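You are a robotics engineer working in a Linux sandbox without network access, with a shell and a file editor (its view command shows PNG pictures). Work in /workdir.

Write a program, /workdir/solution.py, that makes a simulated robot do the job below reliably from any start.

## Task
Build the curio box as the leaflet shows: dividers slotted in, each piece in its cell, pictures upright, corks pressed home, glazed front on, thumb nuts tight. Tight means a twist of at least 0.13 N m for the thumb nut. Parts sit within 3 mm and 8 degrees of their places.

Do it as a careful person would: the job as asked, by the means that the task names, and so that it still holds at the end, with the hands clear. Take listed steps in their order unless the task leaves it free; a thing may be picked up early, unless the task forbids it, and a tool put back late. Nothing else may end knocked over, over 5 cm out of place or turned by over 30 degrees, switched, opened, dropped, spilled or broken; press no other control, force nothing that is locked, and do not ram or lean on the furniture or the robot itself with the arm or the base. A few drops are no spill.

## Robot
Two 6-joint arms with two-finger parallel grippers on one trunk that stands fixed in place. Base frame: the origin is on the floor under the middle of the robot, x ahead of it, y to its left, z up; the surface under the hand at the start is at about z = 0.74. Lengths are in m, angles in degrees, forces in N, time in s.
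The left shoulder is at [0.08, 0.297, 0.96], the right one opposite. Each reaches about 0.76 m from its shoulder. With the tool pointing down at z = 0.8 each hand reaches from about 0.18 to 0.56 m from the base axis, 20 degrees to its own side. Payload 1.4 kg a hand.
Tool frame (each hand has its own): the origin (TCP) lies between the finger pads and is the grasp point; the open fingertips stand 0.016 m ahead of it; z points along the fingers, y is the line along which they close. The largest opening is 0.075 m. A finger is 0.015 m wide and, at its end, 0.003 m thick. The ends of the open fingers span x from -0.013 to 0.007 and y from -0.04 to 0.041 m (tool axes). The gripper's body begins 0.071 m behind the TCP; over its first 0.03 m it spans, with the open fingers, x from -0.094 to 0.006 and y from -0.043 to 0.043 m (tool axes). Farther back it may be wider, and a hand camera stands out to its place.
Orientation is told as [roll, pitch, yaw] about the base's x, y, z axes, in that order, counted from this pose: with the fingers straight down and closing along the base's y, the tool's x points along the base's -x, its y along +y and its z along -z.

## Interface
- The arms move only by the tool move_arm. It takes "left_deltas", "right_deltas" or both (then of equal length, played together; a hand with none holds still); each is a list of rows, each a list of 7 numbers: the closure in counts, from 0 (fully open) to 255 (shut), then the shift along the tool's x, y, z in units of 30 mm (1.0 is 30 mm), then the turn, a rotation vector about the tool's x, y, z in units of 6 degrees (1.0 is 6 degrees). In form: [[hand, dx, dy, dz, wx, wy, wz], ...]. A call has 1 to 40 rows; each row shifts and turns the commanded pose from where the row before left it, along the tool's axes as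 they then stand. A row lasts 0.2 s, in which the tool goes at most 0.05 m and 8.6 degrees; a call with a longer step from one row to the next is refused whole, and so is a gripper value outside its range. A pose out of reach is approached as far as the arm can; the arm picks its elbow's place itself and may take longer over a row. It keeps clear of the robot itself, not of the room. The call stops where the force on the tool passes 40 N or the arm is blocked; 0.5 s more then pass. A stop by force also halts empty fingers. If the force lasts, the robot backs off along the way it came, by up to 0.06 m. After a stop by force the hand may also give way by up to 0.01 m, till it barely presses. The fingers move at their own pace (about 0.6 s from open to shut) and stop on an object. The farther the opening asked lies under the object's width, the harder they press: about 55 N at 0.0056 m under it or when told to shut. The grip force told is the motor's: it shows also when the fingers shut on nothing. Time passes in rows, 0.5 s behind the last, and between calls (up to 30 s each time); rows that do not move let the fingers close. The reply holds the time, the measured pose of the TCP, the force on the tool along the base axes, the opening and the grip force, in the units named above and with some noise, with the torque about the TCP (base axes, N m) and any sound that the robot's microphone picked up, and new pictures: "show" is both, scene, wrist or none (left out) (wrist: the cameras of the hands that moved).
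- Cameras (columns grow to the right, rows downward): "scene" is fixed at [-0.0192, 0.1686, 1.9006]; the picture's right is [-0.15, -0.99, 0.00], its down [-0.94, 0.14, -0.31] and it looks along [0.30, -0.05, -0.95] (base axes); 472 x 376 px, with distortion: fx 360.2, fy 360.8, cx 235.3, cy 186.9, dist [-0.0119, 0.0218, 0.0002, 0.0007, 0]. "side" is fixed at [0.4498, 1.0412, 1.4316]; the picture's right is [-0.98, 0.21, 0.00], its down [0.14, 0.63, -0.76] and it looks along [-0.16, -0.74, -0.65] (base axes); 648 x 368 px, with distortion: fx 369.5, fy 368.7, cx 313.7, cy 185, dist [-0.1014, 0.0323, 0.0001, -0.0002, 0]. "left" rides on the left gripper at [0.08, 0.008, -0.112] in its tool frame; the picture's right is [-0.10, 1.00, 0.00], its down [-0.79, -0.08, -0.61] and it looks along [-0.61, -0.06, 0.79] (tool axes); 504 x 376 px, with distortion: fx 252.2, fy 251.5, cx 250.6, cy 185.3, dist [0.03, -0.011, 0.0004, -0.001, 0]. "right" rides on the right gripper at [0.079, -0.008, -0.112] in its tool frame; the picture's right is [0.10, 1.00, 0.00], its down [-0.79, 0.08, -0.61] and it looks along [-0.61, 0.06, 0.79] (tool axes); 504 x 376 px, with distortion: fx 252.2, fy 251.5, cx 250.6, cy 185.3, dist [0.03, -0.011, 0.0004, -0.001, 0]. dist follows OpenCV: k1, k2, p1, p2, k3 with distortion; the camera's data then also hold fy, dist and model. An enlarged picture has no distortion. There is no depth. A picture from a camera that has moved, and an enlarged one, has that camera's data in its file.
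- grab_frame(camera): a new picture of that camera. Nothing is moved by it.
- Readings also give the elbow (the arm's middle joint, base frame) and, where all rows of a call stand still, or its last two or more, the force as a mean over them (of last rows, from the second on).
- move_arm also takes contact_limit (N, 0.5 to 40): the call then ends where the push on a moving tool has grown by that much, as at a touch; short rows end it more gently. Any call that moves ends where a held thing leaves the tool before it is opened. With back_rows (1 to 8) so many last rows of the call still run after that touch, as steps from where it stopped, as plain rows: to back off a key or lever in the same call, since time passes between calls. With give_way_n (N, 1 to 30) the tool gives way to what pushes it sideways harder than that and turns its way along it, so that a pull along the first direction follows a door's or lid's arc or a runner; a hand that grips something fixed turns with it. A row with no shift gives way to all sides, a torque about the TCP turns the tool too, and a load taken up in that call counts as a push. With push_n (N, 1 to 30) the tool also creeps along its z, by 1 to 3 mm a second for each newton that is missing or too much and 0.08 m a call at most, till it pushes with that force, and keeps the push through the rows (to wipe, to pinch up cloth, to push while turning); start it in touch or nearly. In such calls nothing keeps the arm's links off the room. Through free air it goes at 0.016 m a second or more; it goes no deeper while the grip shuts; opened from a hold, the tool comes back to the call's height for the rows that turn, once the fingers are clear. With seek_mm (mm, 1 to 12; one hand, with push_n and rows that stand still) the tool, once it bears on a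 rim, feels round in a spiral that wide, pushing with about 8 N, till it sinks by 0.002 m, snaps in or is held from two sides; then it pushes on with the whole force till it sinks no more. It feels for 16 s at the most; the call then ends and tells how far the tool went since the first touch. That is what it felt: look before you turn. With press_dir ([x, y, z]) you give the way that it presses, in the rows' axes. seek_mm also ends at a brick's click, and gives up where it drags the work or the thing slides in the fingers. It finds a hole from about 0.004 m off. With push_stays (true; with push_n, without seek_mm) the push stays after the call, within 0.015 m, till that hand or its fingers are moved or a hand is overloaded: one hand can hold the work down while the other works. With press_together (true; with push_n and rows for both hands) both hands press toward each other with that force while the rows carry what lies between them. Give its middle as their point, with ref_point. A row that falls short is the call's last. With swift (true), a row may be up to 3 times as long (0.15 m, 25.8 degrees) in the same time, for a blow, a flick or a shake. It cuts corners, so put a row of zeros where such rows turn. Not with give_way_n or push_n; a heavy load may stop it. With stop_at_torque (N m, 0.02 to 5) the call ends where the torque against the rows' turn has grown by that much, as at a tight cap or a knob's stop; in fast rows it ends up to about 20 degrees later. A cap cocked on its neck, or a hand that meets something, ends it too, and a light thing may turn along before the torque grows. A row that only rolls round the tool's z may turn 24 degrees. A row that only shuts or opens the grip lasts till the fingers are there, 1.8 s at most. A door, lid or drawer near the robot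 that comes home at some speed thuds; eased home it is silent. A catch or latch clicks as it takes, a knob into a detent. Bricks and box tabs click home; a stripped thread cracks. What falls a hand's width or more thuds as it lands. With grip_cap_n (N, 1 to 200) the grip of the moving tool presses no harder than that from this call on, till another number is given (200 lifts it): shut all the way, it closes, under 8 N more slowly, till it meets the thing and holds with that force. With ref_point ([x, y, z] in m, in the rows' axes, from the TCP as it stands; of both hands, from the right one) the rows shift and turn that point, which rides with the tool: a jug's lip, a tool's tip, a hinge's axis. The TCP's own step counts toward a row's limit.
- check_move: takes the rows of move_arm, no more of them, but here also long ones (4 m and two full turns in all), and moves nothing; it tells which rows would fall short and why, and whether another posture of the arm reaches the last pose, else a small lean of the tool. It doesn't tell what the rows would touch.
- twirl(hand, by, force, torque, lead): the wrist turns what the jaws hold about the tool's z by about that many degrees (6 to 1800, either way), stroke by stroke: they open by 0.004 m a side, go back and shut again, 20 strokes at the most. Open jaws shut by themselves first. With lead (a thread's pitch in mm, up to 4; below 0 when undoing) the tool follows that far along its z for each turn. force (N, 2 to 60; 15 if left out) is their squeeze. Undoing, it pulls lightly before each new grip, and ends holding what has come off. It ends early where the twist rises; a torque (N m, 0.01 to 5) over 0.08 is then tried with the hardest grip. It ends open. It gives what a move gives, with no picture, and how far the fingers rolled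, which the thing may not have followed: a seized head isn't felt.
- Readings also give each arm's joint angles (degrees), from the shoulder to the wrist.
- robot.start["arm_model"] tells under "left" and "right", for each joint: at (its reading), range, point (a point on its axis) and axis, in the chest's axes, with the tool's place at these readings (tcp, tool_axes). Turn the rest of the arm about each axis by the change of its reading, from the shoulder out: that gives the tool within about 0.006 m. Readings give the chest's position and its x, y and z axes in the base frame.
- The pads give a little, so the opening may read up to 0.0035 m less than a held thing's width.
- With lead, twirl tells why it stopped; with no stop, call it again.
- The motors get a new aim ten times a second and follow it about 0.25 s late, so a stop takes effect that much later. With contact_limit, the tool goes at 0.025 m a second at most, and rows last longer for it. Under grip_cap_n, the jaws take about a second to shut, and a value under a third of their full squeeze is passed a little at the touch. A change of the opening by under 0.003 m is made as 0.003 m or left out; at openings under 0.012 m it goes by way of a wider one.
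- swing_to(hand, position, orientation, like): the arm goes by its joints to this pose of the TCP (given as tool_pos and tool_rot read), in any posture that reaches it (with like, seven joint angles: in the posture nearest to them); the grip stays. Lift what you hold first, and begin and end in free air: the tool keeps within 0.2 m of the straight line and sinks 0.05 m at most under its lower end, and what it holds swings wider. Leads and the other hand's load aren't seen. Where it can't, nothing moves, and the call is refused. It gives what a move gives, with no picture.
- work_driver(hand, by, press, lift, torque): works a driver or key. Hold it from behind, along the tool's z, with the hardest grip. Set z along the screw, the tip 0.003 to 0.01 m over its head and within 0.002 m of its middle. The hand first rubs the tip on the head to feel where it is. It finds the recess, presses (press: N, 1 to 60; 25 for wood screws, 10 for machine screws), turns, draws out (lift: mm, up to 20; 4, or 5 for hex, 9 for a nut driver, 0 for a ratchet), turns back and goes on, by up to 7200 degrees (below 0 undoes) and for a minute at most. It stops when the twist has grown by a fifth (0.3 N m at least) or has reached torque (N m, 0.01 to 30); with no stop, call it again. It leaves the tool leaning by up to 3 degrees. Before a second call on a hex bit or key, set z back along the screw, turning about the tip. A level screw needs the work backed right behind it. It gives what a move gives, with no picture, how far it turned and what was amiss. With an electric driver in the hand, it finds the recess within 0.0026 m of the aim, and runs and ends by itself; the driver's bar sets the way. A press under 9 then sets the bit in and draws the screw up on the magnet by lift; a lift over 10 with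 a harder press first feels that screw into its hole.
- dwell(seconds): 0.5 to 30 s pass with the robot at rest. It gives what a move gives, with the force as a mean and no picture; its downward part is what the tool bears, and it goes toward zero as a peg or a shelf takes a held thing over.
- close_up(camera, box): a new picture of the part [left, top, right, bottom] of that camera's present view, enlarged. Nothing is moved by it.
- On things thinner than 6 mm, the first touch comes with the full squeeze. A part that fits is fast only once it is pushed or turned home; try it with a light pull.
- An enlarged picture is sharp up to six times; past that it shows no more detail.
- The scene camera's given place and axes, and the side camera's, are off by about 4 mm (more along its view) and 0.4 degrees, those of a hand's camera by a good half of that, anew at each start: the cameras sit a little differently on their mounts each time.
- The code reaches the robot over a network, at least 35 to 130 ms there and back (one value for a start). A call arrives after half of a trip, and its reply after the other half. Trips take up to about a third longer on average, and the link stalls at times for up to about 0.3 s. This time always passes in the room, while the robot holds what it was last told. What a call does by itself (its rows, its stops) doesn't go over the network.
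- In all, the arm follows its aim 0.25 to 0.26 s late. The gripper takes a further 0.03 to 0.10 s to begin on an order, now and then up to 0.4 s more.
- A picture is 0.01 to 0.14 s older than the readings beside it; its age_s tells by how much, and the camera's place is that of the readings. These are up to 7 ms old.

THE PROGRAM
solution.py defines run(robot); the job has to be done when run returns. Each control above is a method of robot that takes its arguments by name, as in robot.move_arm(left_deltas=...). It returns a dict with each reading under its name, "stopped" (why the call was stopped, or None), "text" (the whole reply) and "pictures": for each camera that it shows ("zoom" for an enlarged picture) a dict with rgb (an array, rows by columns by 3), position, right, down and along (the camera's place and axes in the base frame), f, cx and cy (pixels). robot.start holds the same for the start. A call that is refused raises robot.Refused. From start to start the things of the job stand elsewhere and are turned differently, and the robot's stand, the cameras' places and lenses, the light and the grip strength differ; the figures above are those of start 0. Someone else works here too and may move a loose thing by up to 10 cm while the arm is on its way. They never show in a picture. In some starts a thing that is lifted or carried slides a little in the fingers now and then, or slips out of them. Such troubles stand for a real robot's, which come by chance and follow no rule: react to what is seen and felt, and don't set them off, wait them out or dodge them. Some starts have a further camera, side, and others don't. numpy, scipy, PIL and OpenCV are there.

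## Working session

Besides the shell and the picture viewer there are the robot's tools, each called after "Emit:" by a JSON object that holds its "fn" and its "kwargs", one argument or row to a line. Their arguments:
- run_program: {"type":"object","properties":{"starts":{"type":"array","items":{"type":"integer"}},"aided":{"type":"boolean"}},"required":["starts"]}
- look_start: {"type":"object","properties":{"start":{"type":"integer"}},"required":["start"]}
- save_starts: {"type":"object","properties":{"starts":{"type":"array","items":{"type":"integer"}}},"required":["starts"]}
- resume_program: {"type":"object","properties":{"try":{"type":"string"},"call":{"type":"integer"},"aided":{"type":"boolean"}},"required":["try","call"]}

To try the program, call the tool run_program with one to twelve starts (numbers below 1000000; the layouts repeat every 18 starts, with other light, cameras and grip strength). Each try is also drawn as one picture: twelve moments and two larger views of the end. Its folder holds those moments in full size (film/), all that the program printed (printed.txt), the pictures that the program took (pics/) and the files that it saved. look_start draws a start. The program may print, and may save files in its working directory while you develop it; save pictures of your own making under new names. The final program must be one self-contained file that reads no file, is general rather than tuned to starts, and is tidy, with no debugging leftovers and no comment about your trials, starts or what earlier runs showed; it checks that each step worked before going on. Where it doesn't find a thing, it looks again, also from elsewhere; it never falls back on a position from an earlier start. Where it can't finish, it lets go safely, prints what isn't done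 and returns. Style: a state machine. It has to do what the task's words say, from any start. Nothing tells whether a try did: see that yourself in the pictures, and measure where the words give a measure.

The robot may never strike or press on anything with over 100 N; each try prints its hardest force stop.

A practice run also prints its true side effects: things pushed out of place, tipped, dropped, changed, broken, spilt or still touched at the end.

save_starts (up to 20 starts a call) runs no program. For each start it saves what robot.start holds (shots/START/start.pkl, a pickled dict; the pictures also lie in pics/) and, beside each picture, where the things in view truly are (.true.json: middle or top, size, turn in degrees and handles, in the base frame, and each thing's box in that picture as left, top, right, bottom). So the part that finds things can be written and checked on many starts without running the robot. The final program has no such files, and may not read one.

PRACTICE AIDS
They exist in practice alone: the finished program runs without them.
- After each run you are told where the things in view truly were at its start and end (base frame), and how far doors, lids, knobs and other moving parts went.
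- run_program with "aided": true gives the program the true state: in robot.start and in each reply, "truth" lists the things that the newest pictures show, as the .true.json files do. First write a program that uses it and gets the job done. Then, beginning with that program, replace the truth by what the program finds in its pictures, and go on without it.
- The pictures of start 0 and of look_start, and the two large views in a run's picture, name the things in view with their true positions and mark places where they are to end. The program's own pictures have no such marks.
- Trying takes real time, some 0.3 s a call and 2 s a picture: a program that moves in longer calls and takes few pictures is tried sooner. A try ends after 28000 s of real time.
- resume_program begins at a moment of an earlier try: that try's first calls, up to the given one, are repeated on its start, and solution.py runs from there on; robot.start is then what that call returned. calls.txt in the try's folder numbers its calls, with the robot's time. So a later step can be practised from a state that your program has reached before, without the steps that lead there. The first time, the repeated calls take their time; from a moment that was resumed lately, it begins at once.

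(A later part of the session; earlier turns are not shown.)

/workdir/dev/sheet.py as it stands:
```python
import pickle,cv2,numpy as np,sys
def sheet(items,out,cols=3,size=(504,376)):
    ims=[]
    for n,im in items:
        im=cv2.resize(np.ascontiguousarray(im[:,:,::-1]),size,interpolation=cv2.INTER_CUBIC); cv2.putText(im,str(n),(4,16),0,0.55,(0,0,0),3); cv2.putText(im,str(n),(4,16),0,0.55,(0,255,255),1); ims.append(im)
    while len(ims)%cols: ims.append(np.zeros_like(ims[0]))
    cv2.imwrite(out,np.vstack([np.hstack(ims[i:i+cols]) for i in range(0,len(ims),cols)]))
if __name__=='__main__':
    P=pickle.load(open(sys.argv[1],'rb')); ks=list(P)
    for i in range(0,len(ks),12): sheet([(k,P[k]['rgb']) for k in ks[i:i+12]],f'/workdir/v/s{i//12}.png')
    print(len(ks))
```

```bash
cd /workdir; cat exp/common.py | head -150; echo ------; cat exp/common3.py; echo -----; cat exp/common4.py
```

```text
import pickle, time, sys
np.set_printoptions(precision=1,suppress=True,linewidth=200)
def dump(p,**kw): return dict(rgb=p.rgb,pose=p.pose,told=p.told,focal=p.focal,centre=p.centre,**kw)
def mmdeg(T):
    v=untwist(T); return np.r_[v[:3]/MM,v[3:]/DEG]
class X:
    def __init__(s,robot):
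        s.robot=robot; s.cal=Calibration(); s.arms={k:Arm(robot,k,s.cal) for k in SIDES}; s.P={}
        s.truth={}
        for t in robot.start.get('truth',[]): s.truth.setdefault(t['name'],[]).append(t)
        s.log=open('log.txt','w',1)
    def say(s,*a): print(*a,file=s.log)
    def tp(s,name,i=0):
        t=s.truth[name][i]; return on_table(*t['centre'][:2],t['yaw']*DEG)
    def park(s,side):
        A=s.arms[side]; sg=1 if side=='left' else -1
        s.go(A,frame(pointing(sg*80*DEG,0),[.1,sg*.55,1.0]))
    def go(s,A,T,load=np.zeros((0,3))):
        way=plan_swing(A,A.angles(T),s.terrain,load)
        assert way is not None,'no way'
        return A.swing(*way)
    def setup(s):
        s.cal.loosen_case(.0005,s.tp('black curio case'))
        c=s.cal.case(); s.leaflet=on_table(c[0,3]+.1,c[1,3]+.075)
        s.extra=[]; s.retile()
    def retile(s): s.terrain=Terrain([(s.cal.case(),CASE)]+s.extra,s.leaflet)
    def hand(s,A,colour=UNKNOWN): return (A.pose,finger_models(round(A.width/MM),colour,1.5)+[PALM])
    def free(s,A,T,least=7):
        q=A.angles(T); return slack(q)>4*DEG and s.terrain.clearance(np.vstack([apply(T,hand_points(75))-UP*.03,arm_points(A.side,q)]),least)
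    def calibrate(s,side,n=7):
        A=s.arms[side]; c=s.cal.case(); b=bearing(side,c[:3,3]); views=[]
        for yaw,lean,bank,d,o in itertools.product((0,-35,35,-70,70),(20,0,40),(0,-20,20),(.22,.19,.26),(0,-.06,.06)):
            T=looking_at(A,apply(c,[o,0,.02]),pointing(b+yaw*DEG,lean*DEG,bank*DEG),d)
            if s.free(A,T,12): views.append((T,A.angles(T)))
        pick=[views[0]]
        while len(pick)<n: pick.append(max(views,key=lambda v:min(norm((v[1]-p[1])*[3,2,1.5,1,1,.6]) for p in pick)))
        for k,(T,q) in enumerate(pick):
            s.go(A,T); p=A.picture(); c=s.cal.case(); scen=[TABLE,s.hand(A)]
            sig=[.02,.02,.02,.1,.1,.1]; best=None
            for roll in (0,-3,3,-6,6) if k<3 else (0,):
                start=p.pose@frame(rot_z(roll*DEG))@inv(p.pose)@c
                f=Fit([p],start,CASE,scen,sig,axes=A.pose,reach=56 if k<2 else 30,rounds=(8,6,4,3,2,2))
                if best is None or f.score>best.score: best=f
                if f.score>.75: break
            f=best; pre=mmdeg(inv(A.pose)@f.pose@inv(c)@A.pose)
            sur=s.cal.update(side,A.q,f,s.cal.case,[.5*MM]*3+[.1*DEG]*3) if f.score>.65 else -1
            p.pose=A.camera
            g=Fit([p],A.pose,finger_models(75,FINGER)[:6]+finger_models(75,FINGER)[8:14],[TABLE,(A.pose,finger_models(75)[6:8]+finger_models(75)[14:]+[PALM])],[.004]*3+[.002]*3,reach=12 if k==0 else 0)
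            pf=mmdeg(inv(A.pose)@g.pose); s.P[f'cal_{side}{k}']=dump(p,tool=A.pose,w=A.width,q=A.q)
            if f.score<.7 or sur>3: s.say(side,k,f'{f.score:.2f} {f.count} {sur:.1f}',pre,f'fing {g.score:.2f} {g.count}',pf[:3])
            if g.score>.6: q=A.q; s.cal.update(side,q,g,lambda st:s.cal.tool(side,q,st),[.3*MM]*3+[5*DEG]*3)
        own=s.cal.state[s.cal.PART[side]]; s.say(side,'off',own[:6]/DEG,'sag',own[6:9]/DEG*100,'base',own[9:12]/MM,own[12:14]/DEG,'mount',own[14:17]/MM,own[17:]/DEG)
    def survey(s):
        whole=Picture(s.robot.grab_frame(camera='scene')['pictures']['scene']); P={'scene':dump(whole)}
        u=whole.pixels(np.array([[x,y,.74] for x in (.14,.86) for y in (-.6,.8)]))
        lo,hi=np.clip(u.min(0),0,whole.size),np.clip(u.max(0),0,whole.size)
        a=whole.size/min(6,(whole.pose[2,3]-.74)/whole.focal[0]/.001); n=np.ceil((hi-lo-.15*a)/(.85*a)).astype(int)
        for i,x in enumerate(np.linspace(lo[0],hi[0]-a[0],n[0])):
            for j,y in enumerate(np.linspace(lo[1],hi[1]-a[1],n[1])):
                r=whole.rays(np.array([[x+a[0]*k,y+a[1]*l] for k in (0,.5,1) for l in (0,.5,1)])); W=whole.pose[:3,3]+r*((.74-whole.pose[2,3])/r[:,2:])
                if ((W[:,0]>.14)&(W[:,0]<.86)&(W[:,1]>-.6)&(W[:,1]<.8)).any():
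                    P[f't{i}{j}']=dump(Picture(s.robot.close_up(camera='scene',box=[int(x),int(y),int(x+a[0]),int(y+a[1])])['pictures']['zoom']))
        pickle.dump(P,open('survey.pkl','wb')); return P
    def save(s): pickle.dump(s.P,open('pics.pkl','wb'))
    def rep(s,A,tag,T=None):
        s.say(tag,(A.pose[:3,3]-[0,0,.74])/MM if T is None else (A.pose[:3,3]-T[:3,3])/MM,'c',(A.command[:3,3]-A.reading[:3,3])/MM,'F',A.force,f'w {A.width*1e3:.1f} {A.reply[A.side+"_finger_force"]}',(A.reply['stopped'] or '')[:90])
    def see(s,A,pose,solids,name=None,zoom=True,sig=(.006,.006,.002,.005,.005,.05),reach=14,scen=(),pts=None):
        p=A.picture(); ps=[p]; scen=[TABLE,s.hand(A)]+list(scen)
        f=Fit(ps,pose,solids,scen,sig,reach=reach)
        if zoom:
            W=apply(f.pose,np.vstack([x.corners() for x in solids])*1.3) if pts is None else pts
            ps=[close_up(s.robot,A.side,p,W)]; f=Fit(ps,f.pose,solids,scen,sig,rounds=(8,5,3,2))
        if name: s.P[name]=dump(ps[0],tool=A.pose,fit=f.pose,w=A.width)
        return f
def rack_model(rows=(0,1,2,3)):
    D=[slab(258,3,5,40,(70,170,170),(30,110,110),step=5*MM)]+[slab(130,3,5,40,(250,240,210),(190,175,145),m,5*MM) for m in ((-80,-34),(80,-34),(0,-68))]
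    return RACK+[D[i] for i in rows]
def grip_pose(part,yaw,lean,height,bank=0,shift=(0,0)):
    R=pointing(yaw,lean,bank); return frame(R,apply(part,[*shift,height])-R@[0,0,.011])
------

PLAY=np.array([.8,.6,.6,.5,.8,.8])*DEG
class Z(Y):
    def close(s,A,p,pose,sig,tag,reach=24,depths=(-4,-2,2,4),pitches=(),pic=None,scen=()):
        pic=pic or A.picture(); z=close_up(s.robot,A.side,pic,apply(pose,(p.points-p.points.mean(0))*1.25+p.points.mean(0)))
        mid=apply(pose,p.points.mean(0)); ray=unit(mid-z.pose[:3,3]); ax=frame(A.pose[:3,:3],mid)
        V=[shifted(ax@frame(rot_y(a*DEG))@inv(ax)@pose,ray*d*MM) for d in (0,*depths) for a in (0,*pitches)][1:]
        f=Fit([z],pose,p.bulk,[(A.pose,finger_models(round(A.width/MM),UNKNOWN,1.)+[PALM])]+list(scen),sig,axes=ax,reach=reach,blind=True,rounds=(5,4,3,2),variants=V)
        s.P[p.name+'_'+tag]=dump(z,tool=A.pose,fit=f.pose,w=A.width)
        s.say(tag,f'{f.score:.2f}',f.count,mmdeg(inv(ax)@f.pose@inv(pose)@ax),'y',round(apply(inv(A.pose),apply(f.pose,p.points.mean(0)))[1]/MM,2)); return f
    def pick(s,p,A,G1,G,cap=40):
        w=p.width(G); A.jaws(min(.075,w+.022)); p.pose=p.pose@G1@inv(G); T=p.pose@G
        s.go(A,raised(T,HOVER)); scen=s.near(p)+([(s.rack,RACK)] if p.kind=='divider' else []); pic=A.picture(); small=p.kind not in('divider','front')
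        yaw=.05 if len(p.turns)<3 else 1e-4
        f=Fit([pic],p.pose,p.solids,[TABLE,s.hand(A)]+scen,(.008 if small else .002,.008,.001,.002,.002,yaw),reach=16); s.say(p.name,'hover',f'{f.score:.2f}',f.count,mmdeg(inv(p.pose)@f.pose))
        if f.score>.4: p.pose=f.pose
        if small:
            f=s.close(A,p,p.pose,[.003]*3+[.002,.002,.002 if yaw<.01 else .02],'hover',pic=pic)
            if f.score>.5: p.pose=f.pose
        T=p.pose@G; A.line(raised(T,.018)); A.settle(raised(T,.018),1.5*MM,3*MM); A.send([shifted(A.command,T[:3,3]-A.pose[:3,3])],pause=1); A.settle(T,1.2*MM)
        A.jaws(0,grip_cap_n=cap); s.rep(A,'shut',T)
        held=inv(A.pose)@p.pose; held[1,3]-=apply(held,p.points.mean(0))[1]
        if small: held=inv(A.pose)@s.close(A,p,A.pose@held,[.002,.0005,.002,.01,.004,.01],'shut').pose
        A.line(raised(T,HOVER+.01))
        if small: held=inv(A.pose)@s.close(A,p,A.pose@held,[.001,.0005,.001,.01,.004,.01],'held',depths=()).pose
        return held
    def sight(s,A,others=(),axes=None):
        pic=A.picture(); c=s.cal.case(); scen=[TABLE,s.hand(A)]+list(others)+[(o.pose,o.solids) for o in s.parts if o.placed]
        f=Fit([pic],c,CASE,scen,[.004]*3+[.01]*3,axes=A.pose,reach=9,rounds=(4,3,2,2)); fix=c@inv(f.pose); pic.pose=fix@pic.pose; s.score=f.score
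        return pic,fix@A.pose
    def come_down(s,A,T,bias):
        q=[A.angles(raised(T,h))+bias for h in (.010,.004,0)]; way=np.sign(q[2]-q[0]); way[[0,4,5]]=1; back=q[0]-way*PLAY
        A.send([raised(A.command,.008)]+[forward(A.side,k)[0] for k in (back,back,q[0],q[0],q[1],q[2])])
    def wiggle(s,A,r,turns=2):
        b=A.command; R=rot_z(A.q[0]); A.send([shifted(b,R@[r*np.cos(t),(r+1.5*MM)*np.sin(t),0]) for t in np.arange(6*turns)*np.pi/3]+[b])
    def other(s,A): return s.arms['left' if A.side=='right' else 'right']
    def go(s,A,T,load=NO_LOAD):
        way=plan_swing(A,A.angles(T),s.terrain,load,s.other(A)); assert way is not None,'no way'
        return A.swing(*way)
    def watch(s,A,p,W,H):
        B=s.other(A); pts=apply(W,p.points); edge=np.vstack([o.edges(np.array([0,0,1.]))[0] for o in p.bulk]); load=apply(inv(H),edge[::6])
        tree=cKDTree(np.vstack([body_points(A,A.angles(raised(W,h)@H),load) for h in (0,.04,.09)])); Wp=raised(W,p.entry-p.goal[2,3]); marks=apply(Wp,edge[::len(edge)//60])
        holder=(Wp@H,finger_models(3)+[PALM,WRIST,CAMERA]); best=(-1,); mid=marks.mean(0); sg=1 if B.side=='left' else -1
        for yaw,lean,d,row in itertools.product(np.arange(0,131,15)*-sg,(12,24,36,48),(.29,.33,.38),(-.15,-.36)):
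            T=looking_at(B,mid,pointing(yaw*DEG,lean*DEG),d,row); q=B.angles(T)
            if slack(q)<6*DEG or (T@s.cal.mounts[B.side])[0,3]<.15: continue
            body=body_points(B,q)
            if not s.terrain.clearance(body-UP*.02,12) or tree.query(body[::3])[0].min()<.055: continue
            cam=T@s.cal.mounts[B.side]; L=apply(inv(cam),marks); rays=marks-cam[:3,3]
            seen=np.mean((abs(L[:,0]/L[:,2])<.93)&(abs(L[:,1]/L[:,2])<.7)&(cast([holder,(T,finger_models(75)+[PALM])],cam[:3,3],rays)[1]>1))
            side=abs(unit(rays.mean(0))@W[:3,1]) if p.kind=='divider' else 1
            v=seen**2*min(side,.5)/d**.5
            if v>best[0]: best=(v,T,yaw,lean,d,seen,side)
        s.say('watch',best[2:]); s.go(B,best[1]); c=s.sight(B,[(A.pose@inv(H),p.bulk),(A.pose,holder[1])])[0].pose; s.say('watch score',s.score); return c
    def both(s,A,p,held,cam,tag=None,wide=False,axes=None):
        B=s.other(A); pic,tool=s.sight(A,[(A.pose@held,p.bulk)]); side=B.picture(); side.pose=cam; P=tool@held
        z=close_up(s.robot,B.side,side,apply(P,(p.points-p.points.mean(0))*[1.1,1.1,1.3]+p.points.mean(0)))
        scen=[TABLE,(s.cal.case(),CASE),(tool,finger_models(round(A.width/MM),UNKNOWN,1.5)+[PALM,CAMERA]),(cam@inv(B.camera)@B.pose,s.hand(B)[1])]+[(o.pose,o.solids) for o in s.parts if o.placed]
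        f=Fit([z,pic],P,p.solids,scen,[.004,.001,.004,.01,.05,.005],axes=tool,reach=14 if wide else 0,rounds=(7,5,3,2,2),blind=False,variants=[tool@frame(rot_y(a*DEG))@held for a in (-6,-4,-2,2,4,6)])
        if tag:
            s.P[p.name+'_'+tag]=dump(z,tool=tool,fit=f.pose,w=A.width); s.P[p.name+'_'+tag+'b']=dump(pic,tool=tool,fit=f.pose,w=A.width)
        s.fit=f; return tool,inv(tool)@f.pose
-----

class Count:
    def __init__(s,r): s.r=r; s.n=0; s.start=r.start; s.Refused=r.Refused
    def __getattr__(s,k):
        f=getattr(s.r,k)
        def g(**kw): s.n+=1; return f(**kw)
        return g
def jacobian(side,q,point=(0,0,0)):
    T=forward(side,q)[0]@frame(None,point); D=[forward(side,q+1e-5*e)[0]@frame(None,point) for e in np.eye(6)]
    return np.array([np.r_[d[:3,3]-T[:3,3],rotvec(d[:3,:3]@T[:3,:3].T)] for d in D]).T/1e-5
class V(Z):
    def __init__(s,robot,name=None):
        robot=Count(robot)
        if name is None: Z.__init__(s,robot); s.setup(); return
        s.__dict__.update(pickle.load(open(f'/workdir/dev/ck_{name}.pkl','rb'))); robot.n=s.n
        s.robot=robot; s.P={}; s.log=open('log.txt','w',1); s.arms={}
        s.cal=Calibration(); s.cal.__dict__.update(s.calD); s.parts=kit()
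        for p,(a,b) in zip(s.parts,s.partD): p.pose,p.placed=a,b
        for k,d in s.armD.items(): A=s.arms[k]=Arm.__new__(Arm); A.__dict__.update(d); A.robot=robot; A.calibration=s.cal
        s.retile()
    def ck(s,name,**kw):
        d=dict(n=s.robot.n,truth=s.truth,rack=s.rack,leaflet=s.leaflet,calD=s.cal.__dict__,partD=[(p.pose,p.placed) for p in s.parts],
               armD={k:{a:b for a,b in A.__dict__.items() if a not in('robot','calibration','reply')} for k,A in s.arms.items()},**kw)
        pickle.dump(d,open(f'/workdir/dev/ck_{name}.pkl','wb')); s.say('CK',name,s.robot.n)
    def tr(s,side,*names): return [(t['centre'],t['tilt'],t['yaw'],t['foot_top_z']) for t in s.robot.grab_frame(camera=side).get('truth',[]) if any(n in t['name'] for n in names)]
    def snd(s,A):
        t=A.reply['text']; return t[t.find('sound'):][:70].split('\n')[0] if 'sound' in t else ''
    def seat(x,p,A,held,goal,down=True):
        depth=p.entry-goal[2,3]; H=inv(held); c=x.cal.case(); W=c@goal; R=rot_z(bearing(A.side,W[:3,3]))
        x.go(A,raised(W,max(.065,depth+.04))@H,apply(held,p.points)); A.line(raised(W,depth+.012)@H)
        def where():
            _,tool=x.sight(A,[(A.pose@held,p.bulk)]); P=tool@held
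            return tool,np.r_[(P[:3,3]-W[:3,3])@R/MM,rotvec(P[:3,:3]@W[:3,:3].T)@R/DEG]
        bias=np.zeros(6); T=raised(W,depth+.003)@H; out=[]
        for j in range(7):
            x.come_down(A,T,bias); tool,w=where(); out.append(w[:3]-[0,0,depth/MM+3]); bias+=(A.angles(T)-A.angles(tool))*(1 if j==0 else .5)
            if norm(w[:2])<.5 and abs(out[-1][2])<2: break
        x.say(*out,f'{x.score:.2f}')
        if down:
            b=A.command; A.send([raised(b,-.003),raised(b,-.005),raised(b,-.008)]); x.wiggle(A,.002); x.say('in',where()[1])
            b=A.command; A.send([raised(b,-depth*k/4) for k in (1,2,3,4)]); x.wiggle(A,.002,1); x.say('final',where()[1],A.force)
            A.jaws(A.width+.008); A.line(raised(A.pose,.07)); p.pose=x.cal.case()@goal; p.placed=True
        return where,bias
```

```bash
cd /workdir; cat exp/e15.py; echo -----; cat exp/e12.py; echo ----; cat dev/tools.py
```

```text
def run(robot):
    x=V(robot,'twirl'); x.part('front').bulk=FRONT
    try:
        A=x.arms['left']; c=x.cal.case(); p=min(x.parts[-4:],key=lambda n:norm((c@n.goal)[:2,3]-[.3,.3])); W=x.W; held=x.held
        y0=yaw_of(A.pose@frame(DOWN)); az=bearing('left',W[:3,3]); z=.0073; bias=x.bias
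        def T(yaw,z): return frame(None,W[:3,3]+UP*z)@grip_at(yaw,0,.003)
        def cmd(yaw,z,b): return forward('left',A.angles(T(yaw,z))+b)[0]
        def arc(a,b,z0,z1,bs,**kw):
            n=int(abs(b-a)/(8*DEG))+1; return A.send([cmd(a+(b-a)*k/n,z0+(z1-z0)*k/n,bs) for k in range(1,n+1)],**kw)
        def look(tag):
            pic,tool=x.sight(A,[(raised(W,z),NUT)]); zp=close_up(x.robot,'left',pic,apply(raised(W,z),(p.points-[0,0,.005])*1.6+[0,0,.005]))
            f=Fit([zp],raised(W,z),NUT,[(tool,finger_models(round(A.width/MM),UNKNOWN,1.)+[PALM])],[.0005,.0005,.003,.002,.002,.002],reach=30,blind=True,rounds=(5,4,3,2))
            x.P[tag]=dump(zp,tool=tool,fit=f.pose)
            x.say(tag,'nut',mmdeg(inv(W)@f.pose)[:3].round(1),f'{f.score:.2f} {x.score:.2f}','in tool',apply(inv(tool),f.pose[:3,3])/MM,'F',A.force,f'w {A.width*1e3:.1f}',A.reply['left_finger_force']); return tool,f.pose[2,3]-W[2,3]
        hi,lo=az+95*DEG,az-95*DEG; x.say('q5',A.angles(T(hi,z))/DEG,A.angles(T(lo,z))/DEG)
        A.jaws(0,grip_cap_n=15); arc(y0,lo,z-.003,z-.003,0*bias); b=np.zeros(6)
        for k in range(26):
            A.jaws(.032); arc(lo,hi,z+.002,z+.002,b); A.send([cmd(hi,z,b)])
            tool,z=look(f's{k}'); b+=(A.angles(T(hi,z))-A.angles(tool))*.5
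            A.jaws(0,grip_cap_n=15); out=[]; ys=np.linspace(hi,lo,2 if z>.0012 else 13)
            for a,e in zip(ys,ys[1:]): arc(a,e,z-.002,z-.002,0*b); out.append(A.torque[2]*100)
            x.say('   T',np.array(out),'F',A.force,A.reply['time'],[l for l in A.reply['text'].split('\n') if not l.startswith(('left_','right','chest','time','left j'))])
            if k==3: x.P['end']=dump(A.picture())
            if z<.002: x.ck(f'nut{k}',z=z,b=b,W=W)
            if len(out)>2 and np.mean(out[-2:])>14: break
    finally: x.save()
-----
def run(robot):
    x=V(robot)
    try:
        x.park('left'); x.park('right'); x.calibrate('left'); x.park('left'); x.calibrate('right')
        for name in ('green jar','cork'):
            p=x.part(name,2 if name=='cork' else 0)
            if name=='cork': p.pose,x.part('cork',1).pose=x.part('cork',1).pose,None
            _,A,G1,goal,G=x.plan(p,['right']); held=x.pick(p,A,G1,G); x.seat(p,A,held,goal); x.say(x.tr('right',tname(p)))
        x.ck('cork')
        A.jaws(0,grip_cap_n=200); c=x.cal.case(); W=c@p.goal; R=pointing(bearing('right',W[:3,3]),15*DEG); tip=np.array([.005,0,.016]); T=frame(R,apply(W,[0,0,.0185])-R@tip)
        A.line(raised(T,.02)); bias=np.zeros(6)
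        for j in range(2): x.come_down(A,raised(T,.004),bias); bias+=A.angles(raised(T,.004))-A.angles(x.sight(A)[1])
        q0=A.angles(T)+bias; J=jacobian('right',q0,tip); K=np.array([80,80,80,40,10,10.])
        for F in (0,4,8,12,16,20,24,28,32):
            q=q0+J[:3].T@[0,0,-F]/K; ok=A.send([forward('right',q)[0]],pause=2); tool=x.sight(A)[1]
            x.say(F,'F',A.force,'dq',(q-A.q)/DEG,'tau',J[:3].T@A.force,'tip',apply(inv(W)@tool,tip)/MM,x.snd(A),A.reply['stopped'],[t for t in x.tr('right','cork') if abs(t[0][1]-W[1,3])<.02])
            if not ok: break
        x.say(A.reply['text']); x.P['press']=dump(close_up(robot,'right',A.picture(),apply(W,p.points*2)))
        A.line(raised(T,.06)); A.jaws(.05); x.say(x.tr('right','cork','case','green')); x.P['pressed']=dump(close_up(robot,'right',A.picture(),apply(W,p.points*2))); x.park('right'); x.robot.n+=2; x.ck('front')
    finally: x.save()
----
import sys; sys.path.insert(0,'/workdir/dev')
from lib import *; import pickle,json,glob,time
from sheet import sheet
np.set_printoptions(precision=1,suppress=True,linewidth=200)
def mk(d):
    p=Picture.__new__(Picture); p.__dict__.update(d); p.grains={}; p.size=np.array(p.rgb.shape[1::-1]); p.smooth=cv2.GaussianBlur(p.rgb.astype(np.float32),(0,0),.7); return p
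def load(f): return {k:mk(v) for k,v in pickle.load(open(f,'rb')).items()}
def overlay(p,pose,solids,scen,k=1,im=None,col=(255,0,0),blind=False):
    im=cv2.resize(p.rgb,None,fx=k,fy=k,interpolation=cv2.INTER_CUBIC) if im is None else im
    e=Edges(p,pose,solids,scen,blind)
    for u in (p.pixels(apply(pose,e.points))+.5)*k-.5: cv2.circle(im,(int(round(u[0]*8)),int(round(u[1]*8))),11,col,-1,cv2.LINE_AA,3)
    return im
def mmdeg(T):
    v=untwist(T); return np.r_[v[:3]/MM,v[3:]/DEG]
from scipy.optimize import least_squares
def bundle(fn,G,free,groups,widths=(8,5,3,2,2),gs=2.0,blind=False):
    """groups: [pictures,pose,scenery,sigma(6)] ; poses are updated in place"""
    G=dict(G); G0=dict(G); n=len(free); P0=[g[1] for g in groups]
    for w in widths:
        S=fn(G); SS=[fn({**G,k:G[k]+1e-5}) for k in free]; R=[];J=[];W=[]
        for i,g in enumerate(groups):
            for p in g[0]:
                e=Edges(p,g[1],S,g[2],blind)
                if not len(e.points): continue
                e.measure(g[1],w); r,sl=e.linearise(g[1],g[1]); j=np.zeros((len(r),n+6*len(groups))); j[:,n+6*i:n+6*i+6]=sl*g[3]; eye=apply(inv(g[1]),p.pose[:3,3])
                for a,s in enumerate(SS):
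                    q=np.vstack([o.edges(eye)[0] for o in s]); j[:,a]=((q[e.index]-e.points)*sl[:,:3]).sum(1)/1e-5
                R.append(r);J.append(j);W.append(e.weight)
        r,J,W=np.concatenate(R),np.vstack(J),np.concatenate(W); pr=np.r_[np.full(n,gs**-2),np.ones(6*len(groups))]
        x0=np.r_[[G[k]-G0[k] for k in free],np.concatenate([untwist(inv(a)@g[1])/g[3] for a,g in zip(P0,groups)])]; x=0*x0
        for it in range(5):
            V=W/(1+((r-J@x)/(.4*w/(1+.5*it)+.2))**2)**2; H=J.T@(J*V[:,None])+np.diag(pr); x=np.linalg.solve(H,J.T@(V*r)-pr*x0)
        for a,k in enumerate(free): G[k]+=x[a]
        for i,g in enumerate(groups): g[1]=g[1]@twist(x[n+6*i:n+6*i+6]*g[3])
    print({k:round(float(G[k]),2) for k in free},'inl',np.mean((np.abs(r-J@x)<1)&(W>.3)).round(2),len(r)); return G
def truths(s):
    T={}
    for cam in ('scene','side','left','right'):
        j=json.load(open(f'/workdir/shots/{s}/pics/000_{cam}.true.json'))
        for t in (j if isinstance(j,list) else j['things']):
            L=T.setdefault(t['name'],[])
            if not any(u['centre']==t['centre'] for u in L): L.append(t)
    return T
NAMES={'jar':'{} pigment jar','reel':'{} cotton reel','block':'{} picture block'}
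def tname(p): return NAMES[p.kind].format(p.name.split()[0]) if p.kind in NAMES else {'cork':'cork stopper','front':'glazed front'}.get(p.name,p.name)
class FakeRobot:
    def __init__(s,st): s.start=pickle.load(open(f'/workdir/shots/{st}/start.pkl','rb'))
LEAF=[(103,55),(114,124),(100,45),(137,61),(106,109),(102,50),(102,73),(116,62),(100,40),(122,60),(118,85),(106,79),(100,78),(100,41),(102,52),(133,50),(108,73),(112,118)]
def survey_dir(st): return {10:'/workdir/runs/011_start10',11:'/workdir/runs/018_start11'}.get(st) or glob.glob(f'/workdir/runs/03[12]_start{st}')[0]
```

```bash
cd /workdir; cat exp/e13.py; echo -----; cat exp/e11.py; echo -----; cat exp/e16.py; echo ----; cat exp/e17.py | head -50
```

```text
def run(robot):
    x=V(robot,'front')
    try:
        p=x.part('front'); p.bulk=FRONT; _,A,G1,goal,G=x.plan(p,['left']); x.say('q',A.angles(x.cal.case()@goal@G)/DEG,'G',G[:3,3]/MM,np.arccos(-G[2,2])/DEG)
        held=x.pick(p,A,G1,G,cap=200); depth=p.entry-goal[2,3]; c=x.cal.case(); W=c@goal
        pic=A.picture(); f=Fit([pic],A.pose@held,p.solids,[TABLE,x.hand(A)],[.002,.001,.002,.01,.03,.01],axes=A.pose,reach=8); x.P['lift']=dump(pic,tool=A.pose,fit=f.pose,w=A.width)
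        x.say('lift',f.score,f.count,mmdeg(inv(A.pose)@f.pose@inv(held)),x.tr('left','front')); held=inv(A.pose)@f.pose; h0=held
        x.go(A,raised(W,.05)@inv(held),apply(held,p.points)); cam=x.watch(A,p,W,inv(held)); B=x.other(A); n=0
        def where(tag):
            nonlocal held
            pic,tool=x.sight(A,[(A.pose@held,p.bulk)]); side=B.picture(); side.pose=cam; P=tool@held
            z=close_up(x.robot,B.side,side,apply(P,p.points*1.05))
            scen=[TABLE,(c,CASE),(tool,finger_models(round(A.width/MM),UNKNOWN,1.5)+[PALM,CAMERA]),(cam@inv(B.camera)@B.pose,x.hand(B)[1])]
            f=Fit([z,pic],P,p.solids,scen,[.002,.001,.002,.01,.03,.01],axes=tool,reach=8,rounds=(5,4,3,2,2))
            x.P[tag]=dump(z,tool=tool,fit=f.pose,w=A.width); x.P[tag+'b']=dump(pic,tool=tool,fit=f.pose,w=A.width); held=inv(tool)@f.pose
            e=mmdeg(inv(W)@f.pose); x.say(tag,e,f'{x.score:.2f} {f.score:.2f}',f.count,'h',mmdeg(held@inv(h0)),'F',A.force,x.tr(B.side,'front')); return tool,e
        where('hover'); bias=np.zeros(6); A.line(raised(W,depth+.012)@inv(held))
        for j in range(8):
            T=raised(W,depth+.004)@inv(held); x.come_down(A,T,bias); tool,e=where(f'up{j}'); bias+=(A.angles(T)-A.angles(tool))*(1 if j==0 else .5)
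            if norm(e[:2])<.5 and abs(e[5])<.15 and abs(e[2]-depth/MM-4)<2 and norm(e[3:5])<.7: break
        b=A.command; A.send([raised(b,-.003),raised(b,-.006),raised(b,-.009)]); where('down'); x.wiggle(A,.002); where('wig')
        b=A.command; A.send([raised(b,-depth*k/4) for k in (1,2,3,4)]); where('push'); x.wiggle(A,.002); where('wig2')
        A.jaws(A.width+.015); A.line(raised(A.pose,.06)); p.pose=W; p.placed=True; x.retile(); x.say(x.tr('left','front','case'))
        x.park('right'); x.robot.n+=0; x.ck('nuts')
    finally: x.save()
-----
def run(robot):
    x=Z(robot); x.setup()
    try:
        x.park('left'); x.park('right'); x.calibrate('right'); x.park('right'); x.calibrate('left'); x.park('left')
        for i,p in enumerate(x.parts[:4]):
            _,A,G1,goal,G=x.plan(p,['right']); x.say(p.name,'q',A.angles(x.cal.case()@goal@G)/DEG,'G',G[:3,3]/MM,np.arccos(-G[2,2])/DEG)
            held=x.pick(p,A,G1,G,cap=200); depth=p.entry-goal[2,3]; c=x.cal.case(); W=c@goal; L=p.points[:,0].max()
            cam=x.watch(A,p,W,inv(held)); x.go(A,raised(W,.065)@inv(held),apply(held,p.points))
            end=np.sign(G[0,3]) if abs(G[0,3])>.012 else np.sign(G[0,0]); h0=held
            def where(tag=None,wide=False):
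                nonlocal held
                tool,held=x.both(A,p,held,cam,tag,wide); P=inv(W)@tool@held; e=(apply(P,[[end*L,0,0],[-end*L,0,0]])-[[end*L,0,depth],[-end*L,0,depth]])/MM
                return tool,e,f'{e[0]*[end,1,1]} {e[1,1:]} bank {rotvec(P[:3,:3])[0]/DEG:.1f} h {mmdeg(held@inv(h0))[[0,1,2,4,5]]} {x.fit.score:.2f} F {A.force}'
            x.say('hover',where(f'{i}a',True)[2]); h0=held
            def pose(back,side,z,rise,swing=0): return W@at(end*L-end*back,side,depth+z)@frame(rot_z(-end*swing/2/L)@rot_y(end*rise/2/L))@at(-end*L)
            bias=np.zeros(6); A.line(pose(.001,0,.012,.007)@inv(held))
            for j in range(8):
                T=pose(.001,0,.003,.007)@inv(held); x.come_down(A,T,bias); tool,e,t=where(); x.say(' up',t)
                bias+=(A.angles(T)-A.angles(tool))*(1 if j==0 else .5)
                if abs(e[0,1])<.3 and abs(e[1,1])<.8 and abs(e[0,0]*end+1)<.8 and abs(e[0,2]-3)<2: break
            def cmd(*a): return forward(A.side,A.angles(pose(*a)@inv(held))+bias)[0]
            A.send([cmd(.001,0,z,.007) for z in (0,-.002,-.004)]); _,e,t=where(f'{i}b'); x.say(' down',t)
            for amp in (.003,.0045,.006):
                if e[0,2]<-1.5: break
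                A.send([cmd(.001,v,-.004,.007) for v in (amp,amp,-amp,-amp,amp,amp,-amp,-amp,0)]); _,e,t=where(); x.say(' sweep',t)
            A.send([cmd(b,0,-.005,r) for b,r in ((-.002,.007),(-.003,.005),(-.003,.002),(-.003,0),(-.003,-.002))]); _,e,t=where(); x.say(' level',t)
            for amp in (.004,.007,.010,.013):
                if e[1,2]<-1.5: break
                A.send([cmd(-.003,0,-.005,-.002,v) for v in (amp,amp,-amp,-amp,amp,amp,-amp,-amp,0)]); _,e,t=where(); x.say(' swing',t)
            for k in range(8):
                z=max(e[:,2].mean()*MM-.012,-depth-.005); A.send([cmd(0,0,v,0) for v in np.linspace(e[:,2].mean()*MM,z,4)[1:]]); last=e[:,2].mean(); _,e,t=where(); x.say(' push',t)
                if e[:,2].max()<-depth/MM+1: break
                if e[:,2].mean()>last-3: x.wiggle(A,.002); _,e,t=where(); x.say(' wig',t)
            A.jaws(.016); A.line(raised(A.pose,.06)); p.pose=W; p.placed=True
            r=robot.grab_frame(camera='left'); x.say([(t['centre'],t['tilt'],t['foot_top_z']) for t in r['truth'] if t['name'] in(tname(p),)])
    finally: x.save()
-----
def run(robot):
    x=V(robot,'nut25'); x.part('front').bulk=FRONT
    try:
        A=x.arms['left']; c=x.cal.case(); p=x.parts[-1]; W=x.W; az=bearing('left',W[:3,3]); z=.0024; b=x.b
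        def T(yaw,z): return frame(None,W[:3,3]+UP*z)@grip_at(yaw,0,.003)
        def cmd(yaw,z,b): return forward('left',A.angles(T(yaw,z))+b)[0]
        def arc(a,b,z0,z1,bs,**kw):
            n=int(abs(b-a)/(8*DEG))+1; return A.send([cmd(a+(b-a)*k/n,z0+(z1-z0)*k/n,bs) for k in range(1,n+1)],**kw)
        def look(tag):
            pic,tool=x.sight(A,[(raised(W,z),NUT)]); zp=close_up(x.robot,'left',pic,apply(raised(W,z),(p.points-[0,0,.005])*1.6+[0,0,.005]))
            x.P[tag]=dump(zp,tool=tool,fit=raised(W,z)); return tool
        hi=az+40*DEG; now=az-95*DEG
        for cap in (15,30,200):
            A.jaws(.034); arc(now,hi+.1,z+.002,z+.002,b); A.send([cmd(hi,z,b)])
            for j in range(3):
                tool=look(f'{cap}_o'); b=b+(A.angles(T(hi,z))-A.angles(tool))*.6; x.come_down(A,T(hi,z),b)
            tool=look(f'{cap}_o'); x.say('in tool',apply(inv(tool),raised(W,z)[:3,3])/MM)
            A.jaws(0,grip_cap_n=cap); base=A.command; y0=yaw_of(tool); ax=frame(None,A.reading[:3,3])
            for k in range(16):
                A.send([ax@at(yaw=-(k+1)*1.5*DEG)@inv(ax)@base],pause=1); tool=look(f'{cap}_{k}'); qc=inverse('left',A.command)
                x.say(cap,k,'yaw',round(wrap(yaw_of(tool)-y0)/DEG,1),'lag',(qc-A.q)/DEG,'T',A.torque*100,'F',A.force,f'w {A.width*1e3:.1f}',A.reply['left_finger_force'],[l for l in A.reply['text'].split('\n') if not l.startswith(('left_','right','chest','time','left j'))])
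            now=hi-24*DEG
        A.jaws(.034); A.line(raised(A.pose,.05)); x.park('left')
        B=x.arms['right']; x.go(B,looking_at(B,W[:3,3],pointing(60*DEG,48*DEG),.2,-.1)); x.P['side']=dump(close_up(x.robot,'right',x.sight(B)[0],apply(W,p.points*2)),fit=W)
    finally: x.save()
----
def run(robot):
    x=V(robot,'nut25'); x.part('front').bulk=FRONT
    try:
        A=x.arms['left']; c=x.cal.case(); p=x.parts[-1]; W=x.W; az=bearing('left',W[:3,3]); z=.0024; b=x.b
        def T(yaw,z): return frame(None,W[:3,3]+UP*z)@grip_at(yaw,0,.003)
        def cmd(yaw,z,b): return forward('left',A.angles(T(yaw,z))+b)[0]
        def arc(a,b,z0,z1,bs,**kw):
            n=int(abs(b-a)/(8*DEG))+1; return A.send([cmd(a+(b-a)*k/n,z0+(z1-z0)*k/n,bs) for k in range(1,n+1)],**kw)
        def look(tag):
            pic,tool=x.sight(A,[(raised(W,z),NUT)]); zp=close_up(x.robot,'left',pic,apply(raised(W,z),(p.points-[0,0,.005])*1.6+[0,0,.005]))
            x.P[tag]=dump(zp,tool=tool,fit=raised(W,z)); return tool
        hi=az+40*DEG; now=az-95*DEG
        for cap in (200,201,202):
            A.jaws(.034); arc(now,hi+.1,z+.002,z+.002,b); A.send([cmd(hi,z,b)])
            for j in range(3):
                tool=look(f'{cap}_o'); b=b+(A.angles(T(hi,z))-A.angles(tool))*.6; x.come_down(A,T(hi,z),b)
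            tool=look(f'{cap}_o'); x.say('in tool',apply(inv(tool),raised(W,z)[:3,3])/MM)
            A.jaws(0,grip_cap_n=200); base=A.command; y0=yaw_of(tool); ax=frame(None,A.reading[:3,3])
            for k in range(14):
                A.send([ax@at(yaw=-(k+1)*5*DEG)@inv(ax)@base],pause=1); tool=look(f'{cap}_{k}'); qc=inverse('left',A.command)
                x.say(cap,k,'lag',(qc-A.q)/DEG,'T',A.torque*100,'F',A.force,f'w {A.width*1e3:.1f}',A.reply['left_finger_force'],[l for l in A.reply['text'].split('\n') if not l.startswith(('left_','right','chest','time','left j'))])
            now=hi-70*DEG
    finally: x.save()
```

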